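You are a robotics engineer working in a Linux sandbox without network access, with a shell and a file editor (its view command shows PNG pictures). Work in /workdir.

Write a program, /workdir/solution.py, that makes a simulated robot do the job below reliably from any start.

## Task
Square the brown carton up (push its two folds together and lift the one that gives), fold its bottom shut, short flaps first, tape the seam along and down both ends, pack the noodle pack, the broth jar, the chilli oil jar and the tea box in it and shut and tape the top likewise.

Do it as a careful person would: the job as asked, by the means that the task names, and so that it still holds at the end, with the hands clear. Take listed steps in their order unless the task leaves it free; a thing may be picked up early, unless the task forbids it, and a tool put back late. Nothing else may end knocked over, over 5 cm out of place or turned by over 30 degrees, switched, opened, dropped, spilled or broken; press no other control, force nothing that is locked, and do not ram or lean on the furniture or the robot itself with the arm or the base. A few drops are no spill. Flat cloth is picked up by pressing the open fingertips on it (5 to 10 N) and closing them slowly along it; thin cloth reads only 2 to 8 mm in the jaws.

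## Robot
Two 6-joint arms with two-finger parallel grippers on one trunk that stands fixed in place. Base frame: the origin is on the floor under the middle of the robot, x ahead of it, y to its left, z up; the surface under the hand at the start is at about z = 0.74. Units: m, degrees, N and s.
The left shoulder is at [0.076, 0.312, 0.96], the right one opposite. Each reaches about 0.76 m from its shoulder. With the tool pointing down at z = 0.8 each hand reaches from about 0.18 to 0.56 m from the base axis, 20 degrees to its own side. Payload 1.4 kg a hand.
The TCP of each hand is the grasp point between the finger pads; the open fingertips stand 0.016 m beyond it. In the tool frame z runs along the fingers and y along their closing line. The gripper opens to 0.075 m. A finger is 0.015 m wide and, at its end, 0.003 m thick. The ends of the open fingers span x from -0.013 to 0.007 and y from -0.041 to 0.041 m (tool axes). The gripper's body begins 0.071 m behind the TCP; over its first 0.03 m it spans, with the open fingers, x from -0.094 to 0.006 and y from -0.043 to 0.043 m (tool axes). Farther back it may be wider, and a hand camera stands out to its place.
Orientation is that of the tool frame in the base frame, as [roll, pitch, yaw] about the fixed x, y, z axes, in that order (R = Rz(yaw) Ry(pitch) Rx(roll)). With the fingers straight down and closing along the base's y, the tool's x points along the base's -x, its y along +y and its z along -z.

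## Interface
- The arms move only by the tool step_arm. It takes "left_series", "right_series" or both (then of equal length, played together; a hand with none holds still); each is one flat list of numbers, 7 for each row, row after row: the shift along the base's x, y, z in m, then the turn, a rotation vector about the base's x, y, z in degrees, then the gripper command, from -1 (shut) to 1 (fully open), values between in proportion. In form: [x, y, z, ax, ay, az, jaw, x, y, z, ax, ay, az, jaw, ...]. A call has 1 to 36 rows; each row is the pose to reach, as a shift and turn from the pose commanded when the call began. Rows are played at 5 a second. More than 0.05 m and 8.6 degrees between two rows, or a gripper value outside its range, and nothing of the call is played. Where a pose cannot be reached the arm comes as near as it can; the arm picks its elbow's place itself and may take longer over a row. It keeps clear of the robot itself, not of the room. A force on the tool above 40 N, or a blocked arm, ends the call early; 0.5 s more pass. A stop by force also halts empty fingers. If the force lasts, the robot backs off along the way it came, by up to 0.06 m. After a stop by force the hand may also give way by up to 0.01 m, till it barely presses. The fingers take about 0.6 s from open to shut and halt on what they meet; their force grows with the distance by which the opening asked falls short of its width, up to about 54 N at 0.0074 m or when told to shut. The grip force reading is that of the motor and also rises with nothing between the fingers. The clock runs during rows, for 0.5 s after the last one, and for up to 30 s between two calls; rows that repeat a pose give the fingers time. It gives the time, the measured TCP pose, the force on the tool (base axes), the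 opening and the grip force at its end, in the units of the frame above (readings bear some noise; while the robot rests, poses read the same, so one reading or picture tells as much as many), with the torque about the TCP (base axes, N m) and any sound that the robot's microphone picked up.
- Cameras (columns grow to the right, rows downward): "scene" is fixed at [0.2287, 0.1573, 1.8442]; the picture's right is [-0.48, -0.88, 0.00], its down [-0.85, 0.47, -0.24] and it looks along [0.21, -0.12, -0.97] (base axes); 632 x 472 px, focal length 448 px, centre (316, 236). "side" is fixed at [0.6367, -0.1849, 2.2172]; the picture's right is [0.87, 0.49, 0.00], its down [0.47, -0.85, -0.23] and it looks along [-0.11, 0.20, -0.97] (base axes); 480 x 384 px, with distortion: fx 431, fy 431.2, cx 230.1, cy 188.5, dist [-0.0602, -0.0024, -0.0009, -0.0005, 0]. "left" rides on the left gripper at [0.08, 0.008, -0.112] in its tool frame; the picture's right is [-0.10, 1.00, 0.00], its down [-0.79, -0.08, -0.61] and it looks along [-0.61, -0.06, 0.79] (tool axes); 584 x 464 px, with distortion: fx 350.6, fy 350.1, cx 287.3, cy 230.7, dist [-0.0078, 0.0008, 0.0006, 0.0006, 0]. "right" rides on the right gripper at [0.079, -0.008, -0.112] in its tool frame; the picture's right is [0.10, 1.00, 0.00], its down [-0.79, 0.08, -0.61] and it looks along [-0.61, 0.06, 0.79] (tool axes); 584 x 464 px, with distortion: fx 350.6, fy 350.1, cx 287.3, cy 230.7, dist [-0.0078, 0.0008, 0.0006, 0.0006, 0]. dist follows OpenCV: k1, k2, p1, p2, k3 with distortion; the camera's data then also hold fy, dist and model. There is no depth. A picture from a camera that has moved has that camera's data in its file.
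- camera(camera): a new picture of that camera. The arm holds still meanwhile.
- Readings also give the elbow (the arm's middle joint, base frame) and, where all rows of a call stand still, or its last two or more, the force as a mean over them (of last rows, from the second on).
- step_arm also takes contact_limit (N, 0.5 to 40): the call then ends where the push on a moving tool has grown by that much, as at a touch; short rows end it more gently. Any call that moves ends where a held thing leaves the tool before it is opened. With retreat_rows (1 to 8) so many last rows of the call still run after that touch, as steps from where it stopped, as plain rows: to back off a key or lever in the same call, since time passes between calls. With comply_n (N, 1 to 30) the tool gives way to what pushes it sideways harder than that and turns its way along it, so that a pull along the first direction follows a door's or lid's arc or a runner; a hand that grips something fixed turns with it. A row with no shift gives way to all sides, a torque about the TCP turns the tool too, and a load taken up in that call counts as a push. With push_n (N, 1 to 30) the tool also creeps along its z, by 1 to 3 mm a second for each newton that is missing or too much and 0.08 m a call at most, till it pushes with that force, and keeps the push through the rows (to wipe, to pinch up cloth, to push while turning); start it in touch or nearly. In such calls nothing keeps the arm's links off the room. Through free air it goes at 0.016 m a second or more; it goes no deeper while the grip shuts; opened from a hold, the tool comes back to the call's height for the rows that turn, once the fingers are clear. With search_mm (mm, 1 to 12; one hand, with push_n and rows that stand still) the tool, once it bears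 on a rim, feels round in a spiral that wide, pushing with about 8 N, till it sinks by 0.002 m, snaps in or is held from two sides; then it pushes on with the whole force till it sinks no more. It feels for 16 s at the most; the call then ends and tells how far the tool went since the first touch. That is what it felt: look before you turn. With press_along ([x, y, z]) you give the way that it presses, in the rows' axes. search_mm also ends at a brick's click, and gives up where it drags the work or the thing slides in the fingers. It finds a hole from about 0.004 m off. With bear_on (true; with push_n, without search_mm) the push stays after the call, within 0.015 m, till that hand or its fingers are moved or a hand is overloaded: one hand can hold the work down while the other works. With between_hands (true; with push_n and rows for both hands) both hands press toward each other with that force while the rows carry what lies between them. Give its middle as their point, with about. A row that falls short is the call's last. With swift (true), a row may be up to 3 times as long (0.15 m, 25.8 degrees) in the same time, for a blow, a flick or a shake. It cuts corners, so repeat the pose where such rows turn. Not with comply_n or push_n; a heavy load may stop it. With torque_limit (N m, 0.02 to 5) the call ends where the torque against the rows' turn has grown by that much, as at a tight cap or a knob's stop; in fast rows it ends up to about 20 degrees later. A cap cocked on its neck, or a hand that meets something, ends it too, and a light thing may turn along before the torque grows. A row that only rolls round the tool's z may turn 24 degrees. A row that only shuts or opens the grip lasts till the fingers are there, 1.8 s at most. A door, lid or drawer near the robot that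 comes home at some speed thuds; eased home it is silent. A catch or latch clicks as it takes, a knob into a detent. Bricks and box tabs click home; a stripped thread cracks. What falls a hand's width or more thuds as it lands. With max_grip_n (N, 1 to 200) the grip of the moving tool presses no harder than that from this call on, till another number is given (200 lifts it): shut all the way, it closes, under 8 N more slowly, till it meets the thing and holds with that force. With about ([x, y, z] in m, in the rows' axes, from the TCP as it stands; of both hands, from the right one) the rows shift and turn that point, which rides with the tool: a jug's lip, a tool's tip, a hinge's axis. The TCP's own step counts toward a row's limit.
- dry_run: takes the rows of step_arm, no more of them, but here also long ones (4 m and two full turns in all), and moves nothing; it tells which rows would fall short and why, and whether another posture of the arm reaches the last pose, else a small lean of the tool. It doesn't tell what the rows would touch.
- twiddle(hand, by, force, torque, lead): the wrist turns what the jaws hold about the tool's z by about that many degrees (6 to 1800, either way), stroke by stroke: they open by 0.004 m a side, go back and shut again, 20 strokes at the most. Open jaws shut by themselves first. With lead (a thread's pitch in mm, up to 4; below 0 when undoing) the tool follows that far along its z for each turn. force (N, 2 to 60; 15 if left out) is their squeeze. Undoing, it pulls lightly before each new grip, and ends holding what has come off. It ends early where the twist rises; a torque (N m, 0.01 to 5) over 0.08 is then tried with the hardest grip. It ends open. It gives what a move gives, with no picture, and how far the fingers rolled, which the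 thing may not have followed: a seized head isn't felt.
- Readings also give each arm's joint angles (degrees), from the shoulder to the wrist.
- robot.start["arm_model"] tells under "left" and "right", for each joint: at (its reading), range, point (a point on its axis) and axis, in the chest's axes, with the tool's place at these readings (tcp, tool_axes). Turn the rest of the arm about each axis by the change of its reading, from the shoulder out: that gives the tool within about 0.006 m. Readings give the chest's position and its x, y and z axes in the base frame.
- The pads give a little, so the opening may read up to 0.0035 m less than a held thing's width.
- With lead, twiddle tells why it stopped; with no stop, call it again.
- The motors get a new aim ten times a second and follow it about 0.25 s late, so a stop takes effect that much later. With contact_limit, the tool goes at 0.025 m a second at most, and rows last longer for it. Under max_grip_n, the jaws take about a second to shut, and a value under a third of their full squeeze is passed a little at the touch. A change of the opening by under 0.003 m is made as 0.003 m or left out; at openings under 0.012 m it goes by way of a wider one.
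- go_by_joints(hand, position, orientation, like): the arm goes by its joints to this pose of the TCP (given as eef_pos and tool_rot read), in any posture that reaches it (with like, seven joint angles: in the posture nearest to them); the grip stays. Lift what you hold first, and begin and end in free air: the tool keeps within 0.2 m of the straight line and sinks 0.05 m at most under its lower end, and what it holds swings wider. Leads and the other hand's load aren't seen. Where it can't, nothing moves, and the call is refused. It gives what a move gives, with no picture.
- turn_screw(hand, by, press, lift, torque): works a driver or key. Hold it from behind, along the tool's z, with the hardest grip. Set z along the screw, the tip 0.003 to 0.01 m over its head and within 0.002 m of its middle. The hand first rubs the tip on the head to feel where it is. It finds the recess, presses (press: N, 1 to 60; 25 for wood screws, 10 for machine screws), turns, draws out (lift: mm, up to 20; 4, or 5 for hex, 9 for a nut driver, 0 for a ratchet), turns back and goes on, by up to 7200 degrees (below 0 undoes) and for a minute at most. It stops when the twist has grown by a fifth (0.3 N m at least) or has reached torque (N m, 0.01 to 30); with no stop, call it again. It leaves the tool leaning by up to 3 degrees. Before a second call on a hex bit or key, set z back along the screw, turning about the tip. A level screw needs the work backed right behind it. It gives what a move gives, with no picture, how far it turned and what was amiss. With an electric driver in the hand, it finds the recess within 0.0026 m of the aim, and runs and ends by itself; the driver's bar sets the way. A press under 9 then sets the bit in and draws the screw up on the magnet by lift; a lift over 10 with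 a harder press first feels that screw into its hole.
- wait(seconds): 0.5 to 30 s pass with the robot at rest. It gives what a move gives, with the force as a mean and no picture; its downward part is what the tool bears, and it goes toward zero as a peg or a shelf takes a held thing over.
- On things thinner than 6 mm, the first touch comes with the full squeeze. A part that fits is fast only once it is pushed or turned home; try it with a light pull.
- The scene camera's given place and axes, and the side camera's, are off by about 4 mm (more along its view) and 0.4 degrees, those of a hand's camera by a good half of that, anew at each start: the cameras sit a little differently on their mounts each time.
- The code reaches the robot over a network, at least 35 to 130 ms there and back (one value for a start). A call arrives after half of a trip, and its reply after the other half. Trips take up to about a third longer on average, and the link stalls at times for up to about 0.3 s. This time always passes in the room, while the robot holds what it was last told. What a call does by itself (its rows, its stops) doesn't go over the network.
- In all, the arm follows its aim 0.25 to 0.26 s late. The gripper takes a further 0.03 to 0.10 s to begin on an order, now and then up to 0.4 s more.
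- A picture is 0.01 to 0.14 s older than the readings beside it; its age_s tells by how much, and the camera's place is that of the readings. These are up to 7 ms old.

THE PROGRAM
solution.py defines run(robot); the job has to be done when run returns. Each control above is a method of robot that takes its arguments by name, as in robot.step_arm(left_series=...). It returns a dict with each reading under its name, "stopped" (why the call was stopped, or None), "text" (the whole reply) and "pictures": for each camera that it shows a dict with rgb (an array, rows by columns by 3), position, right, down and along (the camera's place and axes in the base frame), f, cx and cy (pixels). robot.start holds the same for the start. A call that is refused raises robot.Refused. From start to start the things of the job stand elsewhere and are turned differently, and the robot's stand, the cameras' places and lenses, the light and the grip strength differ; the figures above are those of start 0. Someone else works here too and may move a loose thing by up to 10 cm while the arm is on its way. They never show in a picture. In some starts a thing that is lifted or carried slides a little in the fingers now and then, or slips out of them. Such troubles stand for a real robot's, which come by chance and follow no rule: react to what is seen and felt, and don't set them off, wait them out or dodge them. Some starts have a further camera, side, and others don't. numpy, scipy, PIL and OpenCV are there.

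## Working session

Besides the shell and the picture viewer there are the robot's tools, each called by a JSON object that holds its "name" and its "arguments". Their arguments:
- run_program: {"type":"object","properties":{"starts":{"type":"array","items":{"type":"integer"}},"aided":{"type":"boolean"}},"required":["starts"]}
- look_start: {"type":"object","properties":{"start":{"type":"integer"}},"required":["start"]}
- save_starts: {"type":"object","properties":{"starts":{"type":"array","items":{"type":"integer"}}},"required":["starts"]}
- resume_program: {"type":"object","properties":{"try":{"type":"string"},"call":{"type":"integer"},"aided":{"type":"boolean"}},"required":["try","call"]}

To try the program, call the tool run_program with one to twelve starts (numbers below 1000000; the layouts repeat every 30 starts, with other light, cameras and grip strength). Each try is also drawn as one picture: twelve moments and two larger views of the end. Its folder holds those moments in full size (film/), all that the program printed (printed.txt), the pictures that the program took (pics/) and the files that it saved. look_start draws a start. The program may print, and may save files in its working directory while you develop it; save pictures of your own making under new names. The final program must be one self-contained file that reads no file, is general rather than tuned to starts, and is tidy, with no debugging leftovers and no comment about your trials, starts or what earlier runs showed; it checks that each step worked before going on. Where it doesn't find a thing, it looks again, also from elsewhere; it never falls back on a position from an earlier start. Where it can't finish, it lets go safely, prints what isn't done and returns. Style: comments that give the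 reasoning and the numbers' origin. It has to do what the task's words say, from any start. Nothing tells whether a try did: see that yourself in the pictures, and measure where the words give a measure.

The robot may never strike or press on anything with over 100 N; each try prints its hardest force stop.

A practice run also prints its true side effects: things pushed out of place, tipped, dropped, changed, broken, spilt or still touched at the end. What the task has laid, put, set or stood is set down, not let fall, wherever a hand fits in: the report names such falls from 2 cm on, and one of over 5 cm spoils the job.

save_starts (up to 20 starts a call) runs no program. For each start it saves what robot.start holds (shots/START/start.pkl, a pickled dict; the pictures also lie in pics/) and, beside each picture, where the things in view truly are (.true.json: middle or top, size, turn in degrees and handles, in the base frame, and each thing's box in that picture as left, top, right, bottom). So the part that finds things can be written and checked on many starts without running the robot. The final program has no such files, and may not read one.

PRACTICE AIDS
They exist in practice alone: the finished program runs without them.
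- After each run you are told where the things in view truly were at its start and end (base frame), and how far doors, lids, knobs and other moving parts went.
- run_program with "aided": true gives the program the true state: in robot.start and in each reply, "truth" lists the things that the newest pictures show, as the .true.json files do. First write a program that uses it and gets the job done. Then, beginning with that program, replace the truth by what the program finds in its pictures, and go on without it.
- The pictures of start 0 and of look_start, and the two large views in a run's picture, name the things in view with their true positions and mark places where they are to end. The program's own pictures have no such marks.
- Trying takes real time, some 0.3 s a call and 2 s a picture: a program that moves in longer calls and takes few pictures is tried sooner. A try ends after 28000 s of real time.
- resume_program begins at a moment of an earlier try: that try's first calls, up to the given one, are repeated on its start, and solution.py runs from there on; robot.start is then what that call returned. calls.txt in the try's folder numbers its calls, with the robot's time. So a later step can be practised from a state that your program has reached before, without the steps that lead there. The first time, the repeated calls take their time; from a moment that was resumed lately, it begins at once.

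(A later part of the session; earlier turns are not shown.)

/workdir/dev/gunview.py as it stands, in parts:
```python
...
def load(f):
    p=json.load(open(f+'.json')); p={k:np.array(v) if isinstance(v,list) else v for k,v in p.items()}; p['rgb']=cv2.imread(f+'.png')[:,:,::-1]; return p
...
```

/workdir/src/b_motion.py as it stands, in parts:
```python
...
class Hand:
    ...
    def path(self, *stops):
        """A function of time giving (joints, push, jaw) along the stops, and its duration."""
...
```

View /workdir/dev/img/m.png

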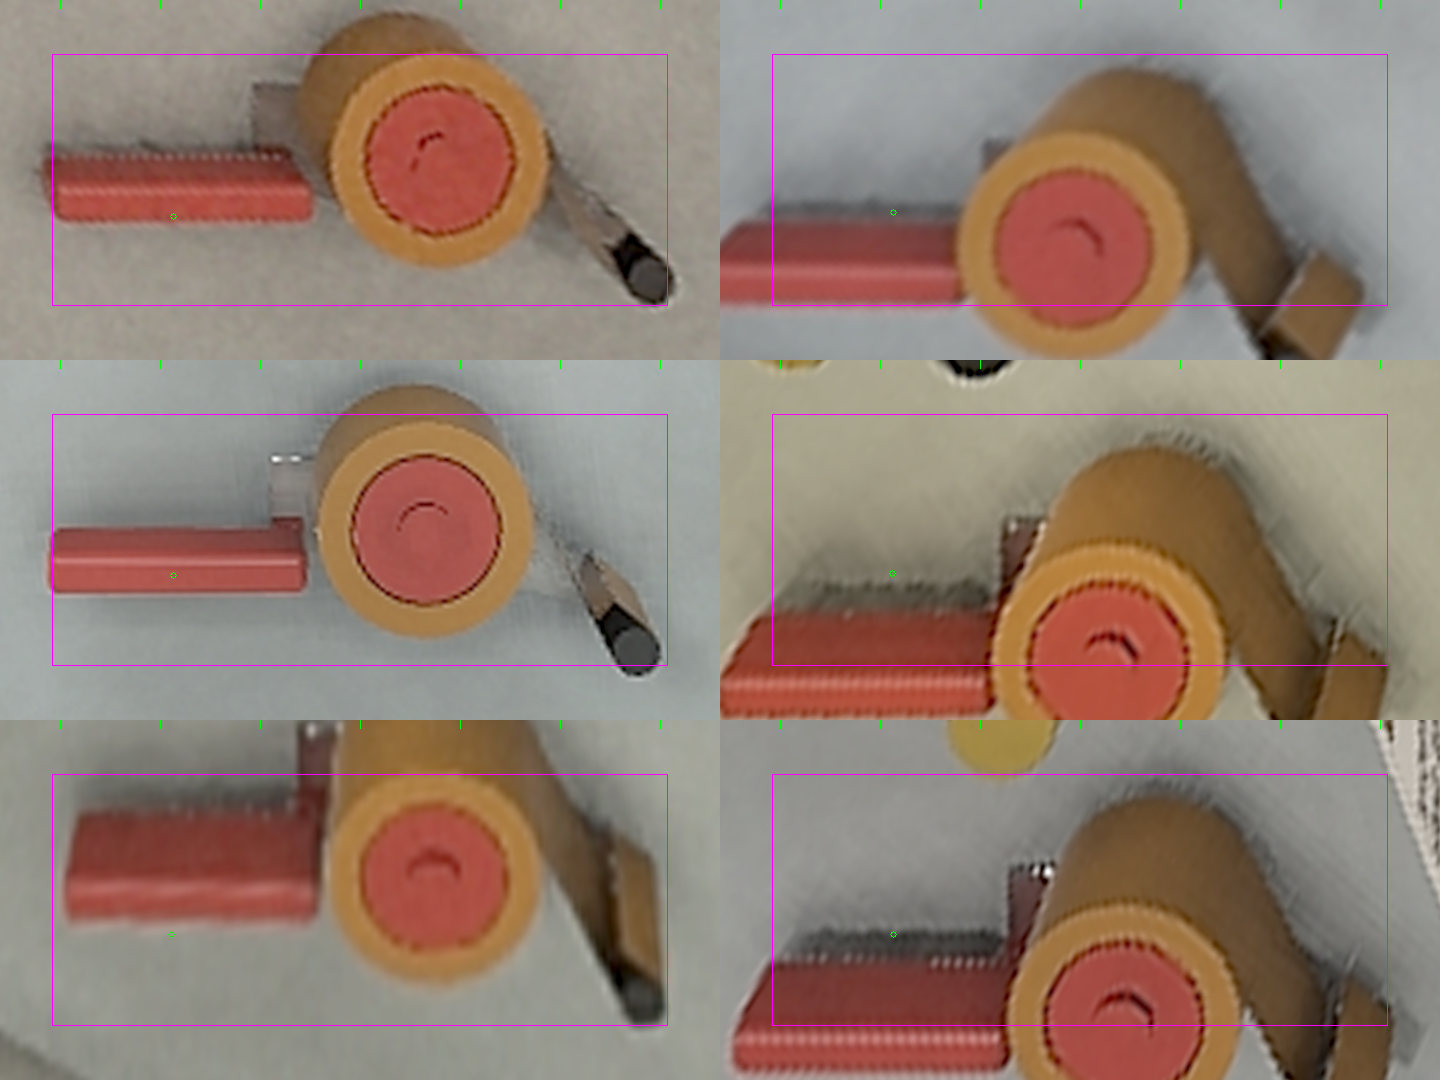

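```bash
cd /workdir && ls && ls src dev runs
```

```text
__pycache__
build.sh
dev
mk
pics
runs
shots
solution.py
src
start0
dev:
gunview.py
idf.py
idk.py
img
kin.py
lay.py
m.py
mont.py
stub.py
sum.py
sum.txt
ws.py
z.py

runs:
003_start0
004_start0
005_start0
006_start0
007_start0
008_start0
009_start0
010_start0
011_start0
012_start0
013_start0
014_start0

src:
a_geom.py
b_motion.py
dev.py
e1.py
e2.py
e3.py
e4.py
e5.py
kin.py
lib0.py
x1.py
x2.py
x3.py
x4.py
```

```bash
cd /workdir && cat src/a_geom.py src/b_motion.py src/dev.py mk
```

```text
import numpy as np
import cv2
from scipy.spatial.transform import Rotation
from scipy.optimize import least_squares

# ---------------------------------------------------------------- geometry

X, Y, Z = np.eye(3)
SIDE = {'left': 1.0, 'right': -1.0}


def vec(*a):
    return np.array(a, float)


def norm(v):
    return float(np.linalg.norm(v))


def unit(v):
    return np.asarray(v, float) / norm(v)


def turn(v):
    """Rotation matrix of a rotation vector in degrees."""
    return cv2.Rodrigues(np.radians(np.asarray(v, float)))[0]


def turn_of(R):
    """Rotation vector, in degrees, of a rotation matrix."""
    return Rotation.from_matrix(R).as_rotvec(degrees=True)


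def Rx(a):
    c, s = np.cos(np.radians(a)), np.sin(np.radians(a))
    return np.array([[1, 0, 0], [0, c, -s], [0, s, c]])


def Ry(a):
    c, s = np.cos(np.radians(a)), np.sin(np.radians(a))
    return np.array([[c, 0, s], [0, 1, 0], [-s, 0, c]])


def Rz(a):
    c, s = np.cos(np.radians(a)), np.sin(np.radians(a))
    return np.array([[c, -s, 0], [s, c, 0], [0, 0, 1]])


def sind(a):
    return np.sin(np.radians(a))


def cosd(a):
    return np.cos(np.radians(a))


def heading(v):
    return float(np.degrees(np.arctan2(v[1], v[0])))


def wrap(a, period=360):
    return (a + period / 2) % period - period / 2


def tool(fingers, camera):
    """Tool axes with the fingers along one vector and the camera's side toward another."""
    z = unit(fingers)
    x = unit(np.asarray(camera, float) - np.dot(camera, z) * z)
    return np.column_stack([x, np.cross(z, x), z])


DOWN = tool(-Z, -X)

# ---------------------------------------------------------------- the arm

# Link lengths and ranges as robot.start['arm_model'] gives them, without its fixed third joint.
RANGE = vec([-148, 173], [-88, 118], [2, 175], [-88, 88], [2, 178], [-118, 118])
UPPER, FORE, FORE_RISE, WRIST = 0.264, 0.245, 0.06, 0.074
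HAND = vec(0.044, 0, 0.1663)        # the TCP from the wrist's centre, tool axes
TIP = vec(0, 0, 0.016)              # the fingertips from the TCP
TCP = vec(0, 0, 0)
# The joints act as springs (N m/rad: reported force over the lag behind the command) and
# stick by dry friction (degrees of lag with which a joint comes to rest in free air).
SPRING = vec(80, 80, 80, 10, 10, 10)
STICK = vec(0.3, 1.0, 0.75, 0.65, 0.7, 0.55)


def mount(side):
    return vec(0.06, 0.3 * SIDE[side], 0.96)


def links(side, q):
    """A point on each joint's axis, the axes, and the TCP's place and axes."""
    s = SIDE[side]
    R = Rz(-s * q[0])
    across = R[:, 1]
    shoulder = mount(side) + 0.02 * R[:, 0]
    R = R @ Ry(q[1])
    elbow = shoulder + UPPER * R[:, 2]
    R = R @ Ry(q[2] - 90)
    wrist = elbow + R @ (FORE, 0, FORE_RISE)
    R = R @ Ry(q[3])
    centre, yaw_axis = wrist + WRIST * R[:, 0], s * R[:, 2]
    R = R @ Rz(s * (q[4] - 90)) @ Rx(-s * q[5]) @ Ry(90)
    points = np.array([mount(side), shoulder, elbow, wrist, centre, centre])
    axes = np.array([-s * Z, across, across, across, yaw_axis, -s * R[:, 2]])
    return points, axes, centre + R @ HAND, R


def fk(side, q):
    return links(side, q)[2:]


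def ik(side, p, R):
    """Joint angles for a TCP pose (elbow up), or None beyond the arm's length."""
    s = SIDE[side]
    centre = p - R @ HAND - mount(side)
    swing = heading(centre)
    M = Rz(-swing) @ R @ Ry(-90)
    pitch = np.degrees(np.arctan2(-M[2, 0], M[0, 0]))
    yaw = np.degrees(np.arcsin(np.clip(M[1, 0], -1, 1)))
    roll = np.degrees(np.arctan2(-M[1, 2], M[1, 1]))
    r = np.hypot(centre[0], centre[1]) - 0.02 - WRIST * cosd(pitch)
    z = centre[2] + WRIST * sind(pitch)
    fore = np.hypot(FORE, FORE_RISE)
    c = (r * r + z * z - UPPER ** 2 - fore ** 2) / (2 * UPPER * fore)
    if abs(c) > 1:
        return None
    bend = np.arccos(c)
    q2 = np.degrees(np.arctan2(r, z) - np.arctan2(fore * np.sin(bend), UPPER + fore * c))
    q3 = np.degrees(bend + np.arctan2(FORE_RISE, FORE))
    return vec(-s * swing, q2, q3, wrap(pitch - q2 - q3 + 90), 90 + s * yaw, -s * roll)


def slack(side, p, R):
    """Degrees that a TCP pose keeps from the joints' ends and from the stretched elbow."""
    q = ik(side, p, R)
    if q is None:
        return -90.0
    return float(min((q - RANGE[:, 0]).min(), (RANGE[:, 1] - q).min(), q[2] - 22))


def jacobian(side, q, point):
    """How a point of the tool moves with each joint (m/rad)."""
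    points, axes, p, R = links(side, q)
    return np.cross(axes, p + R @ point - points).T


# ---------------------------------------------------------------- moving


class Stuck(Exception):
    """A step cannot be done."""


class Hand:
    """One arm: where it is meant to be, and what is commanded to get it there.

    The command leads the wanted joint angles by the friction's lag and by the bend that the
    wanted push needs, so a path is given as places and forces of a point of the tool.
    """

    def __init__(self, rig, side):
        self.rig, self.side = rig, side
        self.jaw = min(1.0, self.width / 0.0375 - 1)
        self.point = TIP
        self.adopt()

    def adopt(self):
        """Take the measured pose as the commanded one, as the robot does after a stop."""
        self.cmd = self.tcp
        self.q = ik(self.side, *self.cmd)
        self.lead, self.push = np.zeros(6), np.zeros(3)

    @property
    def tcp(self):
        r = self.rig.reading
        R = Rotation.from_euler('xyz', r[self.side + '_tool_rot'], degrees=True).as_matrix()
        return np.array(r[self.side + '_eef_pos'], float), R

    @property
    def at(self):
        """Measured place of the working point."""
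        p, R = self.tcp
        return p + R @ self.point

    @property
    def aim(self):
        """Wanted place of the working point."""
        p, R = fk(self.side, self.q)
        return p + R @ self.point

    @property
    def R(self):
        return fk(self.side, self.q)[1]

    @property
    def width(self):
        return self.rig.reading[self.side + '_width']

    @property
    def force(self):
        """What the working point pushes with, from the joints' bend."""
        q = ik(self.side, *self.tcp)
        torque = SPRING * np.radians(ik(self.side, *self.cmd) - q - self.lead)
        return np.linalg.lstsq(jacobian(self.side, q, self.point).T, torque, rcond=None)[0]

    def joints(self, p, R):
        tcp = p - R @ self.point
        if slack(self.side, tcp, R) < -1:
            raise Stuck(f'the {self.side} arm does not reach {np.round(p, 3)}')
        return ik(self.side, tcp, R)

    def path(self, *stops):
        """A function of time giving (joints, push, jaw) along the stops, and its duration."""
        legs, p, R, push, jaw = [], self.aim, self.R, self.push, self.jaw
        for s in stops:
            p1 = p if s.p is None else np.asarray(s.p, float)
            R1 = R if s.R is None else s.R
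            push1 = push if s.push is None else np.asarray(s.push, float)
            jaw = jaw if s.jaw is None else s.jaw
            rv = turn_of(R1 @ R.T)
            swing = (self.joints(p, R), self.joints(p1, R1)) if s.by_joints else None
            time = s.time or max(0.2, norm(p1 - p) / s.speed, norm(rv) / s.spin,
                                 norm(push1 - push) / 15)
            legs.append((time, p, p1, R, rv, push, push1, jaw, swing))
            p, R, push = p1, R1, push1

        def sample(t):
            for leg in legs:
                if t <= leg[0] + 1e-6 or leg is legs[-1]:
                    break
                t -= leg[0]
            time, p0, p1, R0, rv, f0, f1, jaw, swing = leg
            k = min(1.0, t / time)
            if swing:
                q = swing[0] + k * (swing[1] - swing[0])
            else:
                q = self.joints(p0 + k * (p1 - p0), turn(k * rv) @ R0)
            return q, f0 + k * (f1 - f0), jaw
        return sample, sum(leg[0] for leg in legs)

    def command(self, q, push, lead):
        bend = np.degrees(jacobian(self.side, q, self.point).T @ push / SPRING)
        q = np.clip(q + bend + lead, RANGE[:, 0] + 0.7, RANGE[:, 1] - 0.7)
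        return fk(self.side, q)

    def rows(self, samples):
        """States (joints, push, jaw, lead, commanded pose) for the samples of a path."""
        out, last, lead = [], self.q, self.lead
        for q, push, jaw in samples:
            lead = np.clip(lead + 4 * (q - last), -np.maximum(STICK, -lead), np.maximum(STICK, lead))
            out.append((q, push, jaw, lead, self.command(q, push, lead)))
            last = q
        return out

    def go(self, *stops, **how):
        return self.rig.go({self: stops}, **how)


class To:
    """A stop on a path; what is left out stays as it was."""

    def __init__(self, p=None, R=None, push=None, jaw=None, speed=0.15, spin=35, time=None,
                 by_joints=False):
        self.p, self.R, self.push, self.jaw = p, R, push, jaw
        self.speed, self.spin, self.time, self.by_joints = speed, spin, time, by_joints


def opening(width):
    """The jaw command for an opening in m."""
    return float(np.clip(width / 0.0375 - 1, -1, 1))


class Rig:
    """The robot with its two hands."""

    def __init__(self, robot):
        self.robot, self.reading = robot, robot.start
        self.left, self.right = Hand(self, 'left'), Hand(self, 'right')

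    def go(self, paths, rest=0.2, **options):
        """Play the hands' paths together; False if the robot stopped them."""
        plans = {h: h.path(*stops) for h, stops in paths.items()}
        duration = max(t for _, t in plans.values())
        count = int(np.ceil(duration * 5 - 1e-6))
        for _ in range(8):
            times = duration * np.arange(1, count + 1) / count
            rows = {h: h.rows([f(t) for t in times]) for h, (f, _) in plans.items()}
            excess = max(self.longest_step(h, r) for h, r in rows.items())
            if excess <= 1:
                break
            count = int(np.ceil(count * min(excess * 1.05, 2)))
        else:
            raise Stuck('a path is too abrupt for the arm')
        still = int(round(rest * 5))
        return self.play({h: r + r[-1:] * still for h, r in rows.items()}, **options)

    @staticmethod
    def longest_step(hand, rows):
        """The longest step between rows, as a share of what the robot takes (0.05 m, 8.6 degrees)."""
        poses = [hand.cmd] + [r[4] for r in rows]
        return max(max(norm(b[0] - a[0]) / 0.048, norm(turn_of(b[1] @ a[1].T)) / 8.2)
                   for a, b in zip(poses, poses[1:]))

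    def play(self, rows, **options):
        total = len(next(iter(rows.values())))
        first = 0
        while first < total:
            # A call's turns count from its start, so it must not turn by half a circle or more.
            last = min(first + 36, total)
            while any(norm(turn_of(r[i][4][1] @ h.cmd[1].T)) > 150
                      for h, r in rows.items() for i in range(first, last)):
                last -= 1
            series = {}
            for h, r in rows.items():
                p0, R0 = h.cmd
                series[h.side + '_series'] = [
                    float(x) for _, _, jaw, _, (p, R) in r[first:last]
                    for x in (*(p - p0), *turn_of(R @ R0.T), jaw)]
                h.q, h.push, h.jaw, h.lead, h.cmd = r[last - 1]
            self.reading = self.robot.step_arm(**series, **options)
            if self.reading['stopped']:
                for h in rows:
                    h.adopt()
                return False
            first = last
        return True

    def settle(self, *hands, within=0.002, tries=3):
        """In free air: nudge each joint that friction left short until the point is in place."""
        for _ in range(tries):
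            rows = {}
            for h in hands:
                if norm(h.at - h.aim) > within:
                    miss = h.q - ik(h.side, *h.tcp)
                    same_way = miss * h.lead > 0
                    lead = np.where(same_way, h.lead + miss, np.sign(miss) * STICK * 0.9)
                    lead = np.clip(np.where(abs(miss) > 0.12, lead, h.lead), -3, 3)
                    rows[h] = [(h.q, h.push, h.jaw, lead, h.command(h.q, h.push, lead))] * 2
            if not rows or not self.play(rows):
                return

    def picture(self, camera):
        return self.robot.camera(camera=camera)['pictures'][camera]


# ---- development only
import pickle, sys, os
np.set_printoptions(precision=4, suppress=True, linewidth=200)
class Spy:
    """Logs every call; counts calls so that checkpoints can be resumed."""
    def __init__(s, robot, n0=0):
        s._r = robot; s.start = robot.start; s.Refused = robot.Refused; s.n = n0; s.log = []; s.truth = robot.start.get('truth', []); s.clock = 0
    def __getattr__(s, name):
        f = getattr(s._r, name)
        def call(**k):
            r = f(**k); s.n += 1; s.truth = r.get('truth', []); s.clock = r.get('clock', s.clock)
            if r['stopped']: print(f'  ({s.n}) STOP', r['stopped'][:150])
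            for line in r['text'].split('\n'):
                if any(w in line for w in ('sound', 'heard', 'microphone')): print(f'  ({s.n})', line[:150])
            e = {a: b for a, b in r.items() if a not in ('pictures',)}
            if name == 'camera':
                p = r['pictures'][k['camera']]
                cv2.imwrite(f"c{s.n:04d}_{k['camera']}.jpg", p['rgb'][:, :, ::-1], [1, 97])
                e['cam'] = {a: b for a, b in p.items() if a != 'rgb'}
            s.log.append((s.n, name, k, e))
            return r
        return call
    def dump(s):
        pickle.dump(s.log, open('log.pkl', 'wb'))
def hand_state(rig):
    return {h.side: {k: v for k, v in h.__dict__.items() if k != 'rig'} for h in (rig.left, rig.right)}
def checkpoint(rig, name, extra=None):
    pickle.dump((rig.robot.n, hand_state(rig), extra, {k: v for k, v in rig.reading.items() if k not in ('pictures', 'truth', 'text')}), open(f'ck_{name}.pkl', 'wb'))
    print(f'== checkpoint {name} call {rig.robot.n} t={rig.robot.clock:.0f}')
def begin(robot):
    ck = pickle.loads(bytes.fromhex(RESUME)) if 'RESUME' in globals() else None
    spy = Spy(robot, ck[0] if ck else 0)
    if ck and len(ck) > 3: spy.start = {**ck[3], **spy.start}
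    rig = Rig(spy)
    if ck:
        for h in (rig.left, rig.right): h.__dict__.update(ck[1][h.side])
    return rig, (ck[2] if ck else None)
def truth(rig, cam='scene'):
    if cam: rig.picture(cam)
    return {t['name'].replace('brown carton ', ''): t for t in rig.robot.truth}
def angles(t):
    return ' '.join(f"{''.join(w[0] for w in k.split())}={v['now']:.0f}" for k, v in sorted(t.items()) if 'now' in v) + ' | ' + \
        ' '.join(f"{k[:6]}:{v.get('centre', v.get('top'))},{v.get('yaw')},{v.get('tilt')}" for k, v in t.items() if k in ('inside', 'brown carton'))
def show(rig, tag, *hands):
    o = f'({rig.robot.n}) {tag}'
    for h in hands or (rig.left, rig.right):
        o += f" |{h.side[0]} {np.round(h.at, 3)} e{np.round((h.at - h.aim) * 1000).astype(int)} F{np.round(h.force, 1)}"
        if h.width > 0.001 and h.jaw < opening(h.width) - 0.03: o += f' w{h.width}'
    print(o)
def run(robot):
    rig, extra = begin(robot)
    try: main(rig, extra)
    except Exception as e:
        import traceback; print(''.join(traceback.format_exception(e)[-4:])[-700:])
    finally: rig.robot.dump()
def wall(rig):
    t=truth(rig,None)
    for k,v in t.items():
        if 'wall' in k: return round(180-v['now'],1) if 'back' in k else v['now']
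def frame(rig):
    i=truth(rig,None)['inside']; u=Rz(i['yaw'])@X; v=np.cross(Z,u); return np.array(i['top'])*[1,1,0]+0.039*v,u,v
#!/usr/bin/env python3
# mk experiment.py [run_prefix checkpoint]  -> solution.py (library + dev helpers + experiment)
import sys,glob,pickle
parts=sorted(glob.glob('/workdir/src/[a-z]_*.py'))+['/workdir/src/dev.py']+['/workdir/src/'+f for f in sys.argv[1].split(',')]
s=''.join(open(f).read() for f in parts)
if len(sys.argv)>2:
    d=glob.glob(f'/workdir/runs/{sys.argv[2]}*')[0]; b=open(f'{d}/ck_{sys.argv[3]}.pkl','rb').read()
    s+=f'\nRESUME="{b.hex()}"\n'; print('resume',d.split('/')[-1],pickle.loads(b)[0])
compile(s,'solution.py','exec'); open('/workdir/solution.py','w').write(s)
```

View /workdir/start0/pics/000_scene.png

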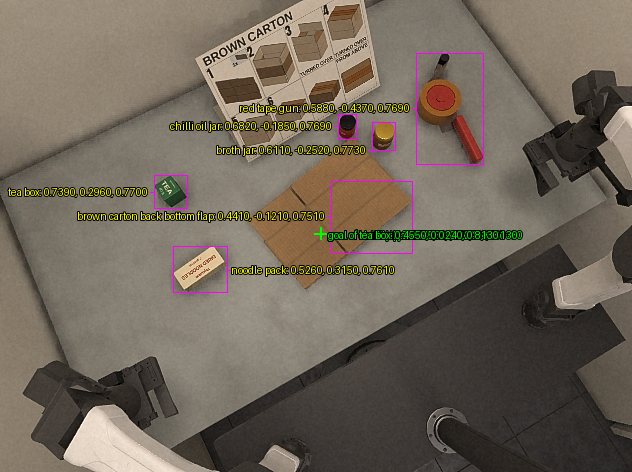

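```bash
cd /workdir && cat src/x2.py src/x3.py src/x4.py; cat src/e5.py | head -60; ls dev/img runs/014_start0 runs/008_start0; python3 -c "
import json
d=json.load(open('shots/0/pics/000_scene.true.json')) if __import__('os').path.exists('shots/0/pics/000_scene.true.json') else None
for t in (d if isinstance(d,list) else d.get('things',d)): print(t)
"
```

```text
def wall(rig):
    t=truth(rig,None)
    for k,v in t.items():
        if 'wall' in k: return round(180-v['now'],1) if 'back' in k else v['now']
def frame(rig):
    i=truth(rig,None)['inside']; u=Rz(i['yaw'])@X; v=np.cross(Z,u); return np.array(i['top'])*[1,1,0]+0.039*v,u,v
def main(rig, extra):
    L,R=rig.left,rig.right
    truth(rig)
    for name,tilt,cam,dl,dr,lift in (('side50',50,0,0,.004,.012),('side50',50,0,0,.007,.012),('side50',50,0,0,0,.012),('side28',28,0,0,.003,.012),('flat0',0,1,0,0,.012),('flat20',20,1,0,.002,.012)):
        rig.go({h:[To(h.at,push=0*Z),To(h.at+s*.015*Y),To((h.at+s*.015*Y)*[1,1,0]+.79*Z)] for h,s in ((L,1),(R,-1))})
        c,u,v=frame(rig); f1=c-0.11*u; f2=c+0.25*u
        RL=tool(sind(tilt)*u+0.1*v-cosd(tilt)*Z,u if cam else -v); RR=tool(-sind(tilt)*u+0.1*v-cosd(tilt)*Z,-u if cam else -v)
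        rig.go({L:[To(f1-.025*u+.77*Z,RL)],R:[To(f2+.025*u+.77*Z,RR)]}); rig.settle(L,R)
        rig.go({L:[To(f1-.025*u+.738*Z,push=-2*Z,speed=.04)],R:[To(f2+.025*u+.738*Z,push=-2*Z,speed=.04)]})
        zl,zr=L.at[2]+dl,R.at[2]+dr
        rig.go({L:[To(f1-.02*u+zl*Z,push=0*Z)],R:[To(f2+.02*u+zr*Z,push=0*Z)]}); rig.settle(L,R,within=.001)
        rig.go({L:[To(f1+zl*Z,push=4*u-Z,speed=.03)],R:[To(f2+zr*Z,push=-4*u,speed=.03)]},rest=.6)
        o=[np.round([L.at[2]-zl+dl,R.at[2]-zr+dr],4)]
        pl,pr=L.at,R.at
        if cam==0 and dr==.004: rig.picture('left'); rig.picture('right'); truth(rig)
        for F in (12,22,31):
            rig.go({L:[To(pl,push=F*u-Z,speed=.03)],R:[To(pr+lift*Z,push=-F*u,speed=.03)]},rest=2); o.append(wall(rig))
            if o[-1]>5: break
        show(rig,f'{name} {o}')
        if o[-1]>5: break
    checkpoint(rig,'give',(c,u,v,zl,zr))
def main(rig, extra):
    L,R=rig.left,rig.right
    c,u,v,zl,zr=extra
    truth(rig)
    pl=L.at
    for a in (20,40,60,80,95):
        rig.go({R:[To(c+(0.11+0.14*cosd(a))*u+(zr+.135*sind(a))*Z,push=-(6 if a<30 else 3)*u,speed=.05)],L:[To(pl,push=(6 if a<30 else 3)*u-2*Z)]}); show(rig,f'a{a}')
        print(angles(truth(rig,None)))
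    checkpoint(rig,'up',(c,u,v,zl,zr))
    rig.picture('right'); rig.picture('left'); truth(rig)
    rig.go({h:[To(h.at,push=0*Z),To(h.at+.01*Z+s*.07*u,speed=.03)] for h,s in ((L,-1),(R,1))}); show(rig,'rel')
    print(angles(truth(rig))); rig.robot.wait(seconds=20); print(angles(truth(rig,None)))
    checkpoint(rig,'rel',(c,u,v,zl,zr))
def main(rig, extra):
    L,R=rig.left,rig.right
    c,u,v,zl,zr=extra
    truth(rig)
    arc=lambda a,r=.135:c+(0.11+r*cosd(a))*u+(zr+r*sind(a))*Z
    def back(a0):
        R.go(*[To(arc(a),push=0*Z,speed=.06) for a in np.arange(a0-10,35,-10)],rest=1); print('  back ->',wall(rig))
    def forth(a1):
        R.go(*[To(arc(a),push=-1*u,speed=.06) for a in np.arange(45,a1+1,10)],rest=.4); show(rig,f'forth {a1} {wall(rig)}',R)
    back(95); forth(95); rig.robot.wait(seconds=30); back(95)
    forth(115); back(115)
    forth(125); back(125)
    forth(135); back(135)
    print(angles(truth(rig)))
    checkpoint(rig,'rel',(c,u,v,zl,zr))
Z=lambda z:np.array([0,0,z])
def run(robot):
    b=Bot(robot); b.show=lambda t:None
    rng=np.random.default_rng(0)
    for i in range(24):
        P={}
        for h,s in SIDE.items():
            while True:
                p=np.array([rng.uniform(.3,.5),s*rng.uniform(.17,.4),rng.uniform(.88,1.0)])
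                R=Rz(rng.uniform(-40,40))@Ry(-rng.uniform(0,45))@Rx(rng.uniform(-30,30))@DOWN
                if i%2: p=b.cmd[h][0]+rng.normal(0,.01,3); R=fromv(rng.normal(0,2,3))@b.cmd[h][1]
                if margin(h,p,R)>8: break
            a=jline(b,h,p,R,w=50); P[h]=a+a[-1:]*3
        b.play(P,'free')
    R=Ry(-20)@DOWN
    both(b,([0.33,0.3,0.78],R),([0.33,-0.3,0.78],R),'over',jaw=-1,v=0.2)
    for d in ([0,0,.75],[0,0,.73],[0,0,.71],[.01,0,.71],[.02,0,.71],[0,0,.71],[-.02,0,.71],[0,0,.71],[0,.02,.71],[0,-.02,.71],[0,0,.8]):
        both(b,(np.array([0.33,0.3,0])+d,R),(np.array([0.33,-0.3,0])+d,R),'press',hold=3)
dev/img:
lay0.png
lay1.png
m.png
mont.png
z.png

runs/008_start0:
calls.txt
film
film.png
log.pkl
pics
printed.txt
solution.py

runs/014_start0:
c0045_scene.jpg
c0056_scene.jpg
calls.txt
ck_rel.pkl
film
film.png
log.pkl
pics
printed.txt
solution.py
{'name': 'brown carton', 'centre': [0.494, 0.032, 0.742], 'size': [0.22, 0.091, 0.004], 'yaw': -79.0, 'tilt': 0, 'foot_top_z': [0.74, 0.743]}
{'name': 'noodle pack', 'centre': [0.526, 0.315, 0.761], 'size': [0.115, 0.05, 0.042], 'yaw': 98.0, 'tilt': 0, 'foot_top_z': [0.74, 0.782], 'box': [173, 246, 227, 292]}
{'name': 'brown carton inside', 'top': [0.455, 0.024, 0.813], 'size': [0.208, 0.128], 'yaw': -79.0}
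{'name': 'broth jar', 'centre': [0.611, -0.252, 0.773], 'size': [0.052, 0.052, 0.066], 'yaw': -84.0, 'tilt': 0, 'foot_top_z': [0.74, 0.806], 'box': [372, 122, 395, 150]}
{'name': 'chilli oil jar', 'centre': [0.682, -0.185, 0.769], 'size': [0.044, 0.044, 0.058], 'yaw': -12.0, 'tilt': 0, 'foot_top_z': [0.74, 0.798], 'box': [338, 114, 356, 139]}
{'name': 'tea box', 'centre': [0.739, 0.296, 0.77], 'size': [0.048, 0.048, 0.06], 'yaw': -172.0, 'tilt': 0, 'foot_top_z': [0.74, 0.8], 'box': [154, 175, 187, 208]}
{'name': 'red tape gun', 'centre': [0.588, -0.437, 0.769], 'size': [0.307, 0.125, 0.058], 'yaw': -8.0, 'tilt': 0, 'foot_top_z': [0.74, 0.798], 'handles': [[0.493, -0.442, 0.769]], 'box': [416, 53, 483, 164]}
{'name': 'brown carton right bottom flap', 'centre': [0.453, -0.16, 0.744], 'handles': [[0.422, -0.143, 0.743]], 'moves': 'turns', 'axis': [-0.19, 0.98, -0.03], 'pivot': [0.488, -0.153, 0.744], 'now': -0.0, 'shut_open': [90.0, 0.0]}
{'name': 'brown carton back bottom flap', 'centre': [0.441, -0.121, 0.751], 'handles': [[0.421, -0.161, 0.751]], 'moves': 'turns', 'axis': [0.19, -0.98, 0.0], 'pivot': [0.476, -0.114, 0.751], 'now': 0.0, 'shut_open': [90.0, 0.0], 'box': [331, 181, 412, 253]}
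```

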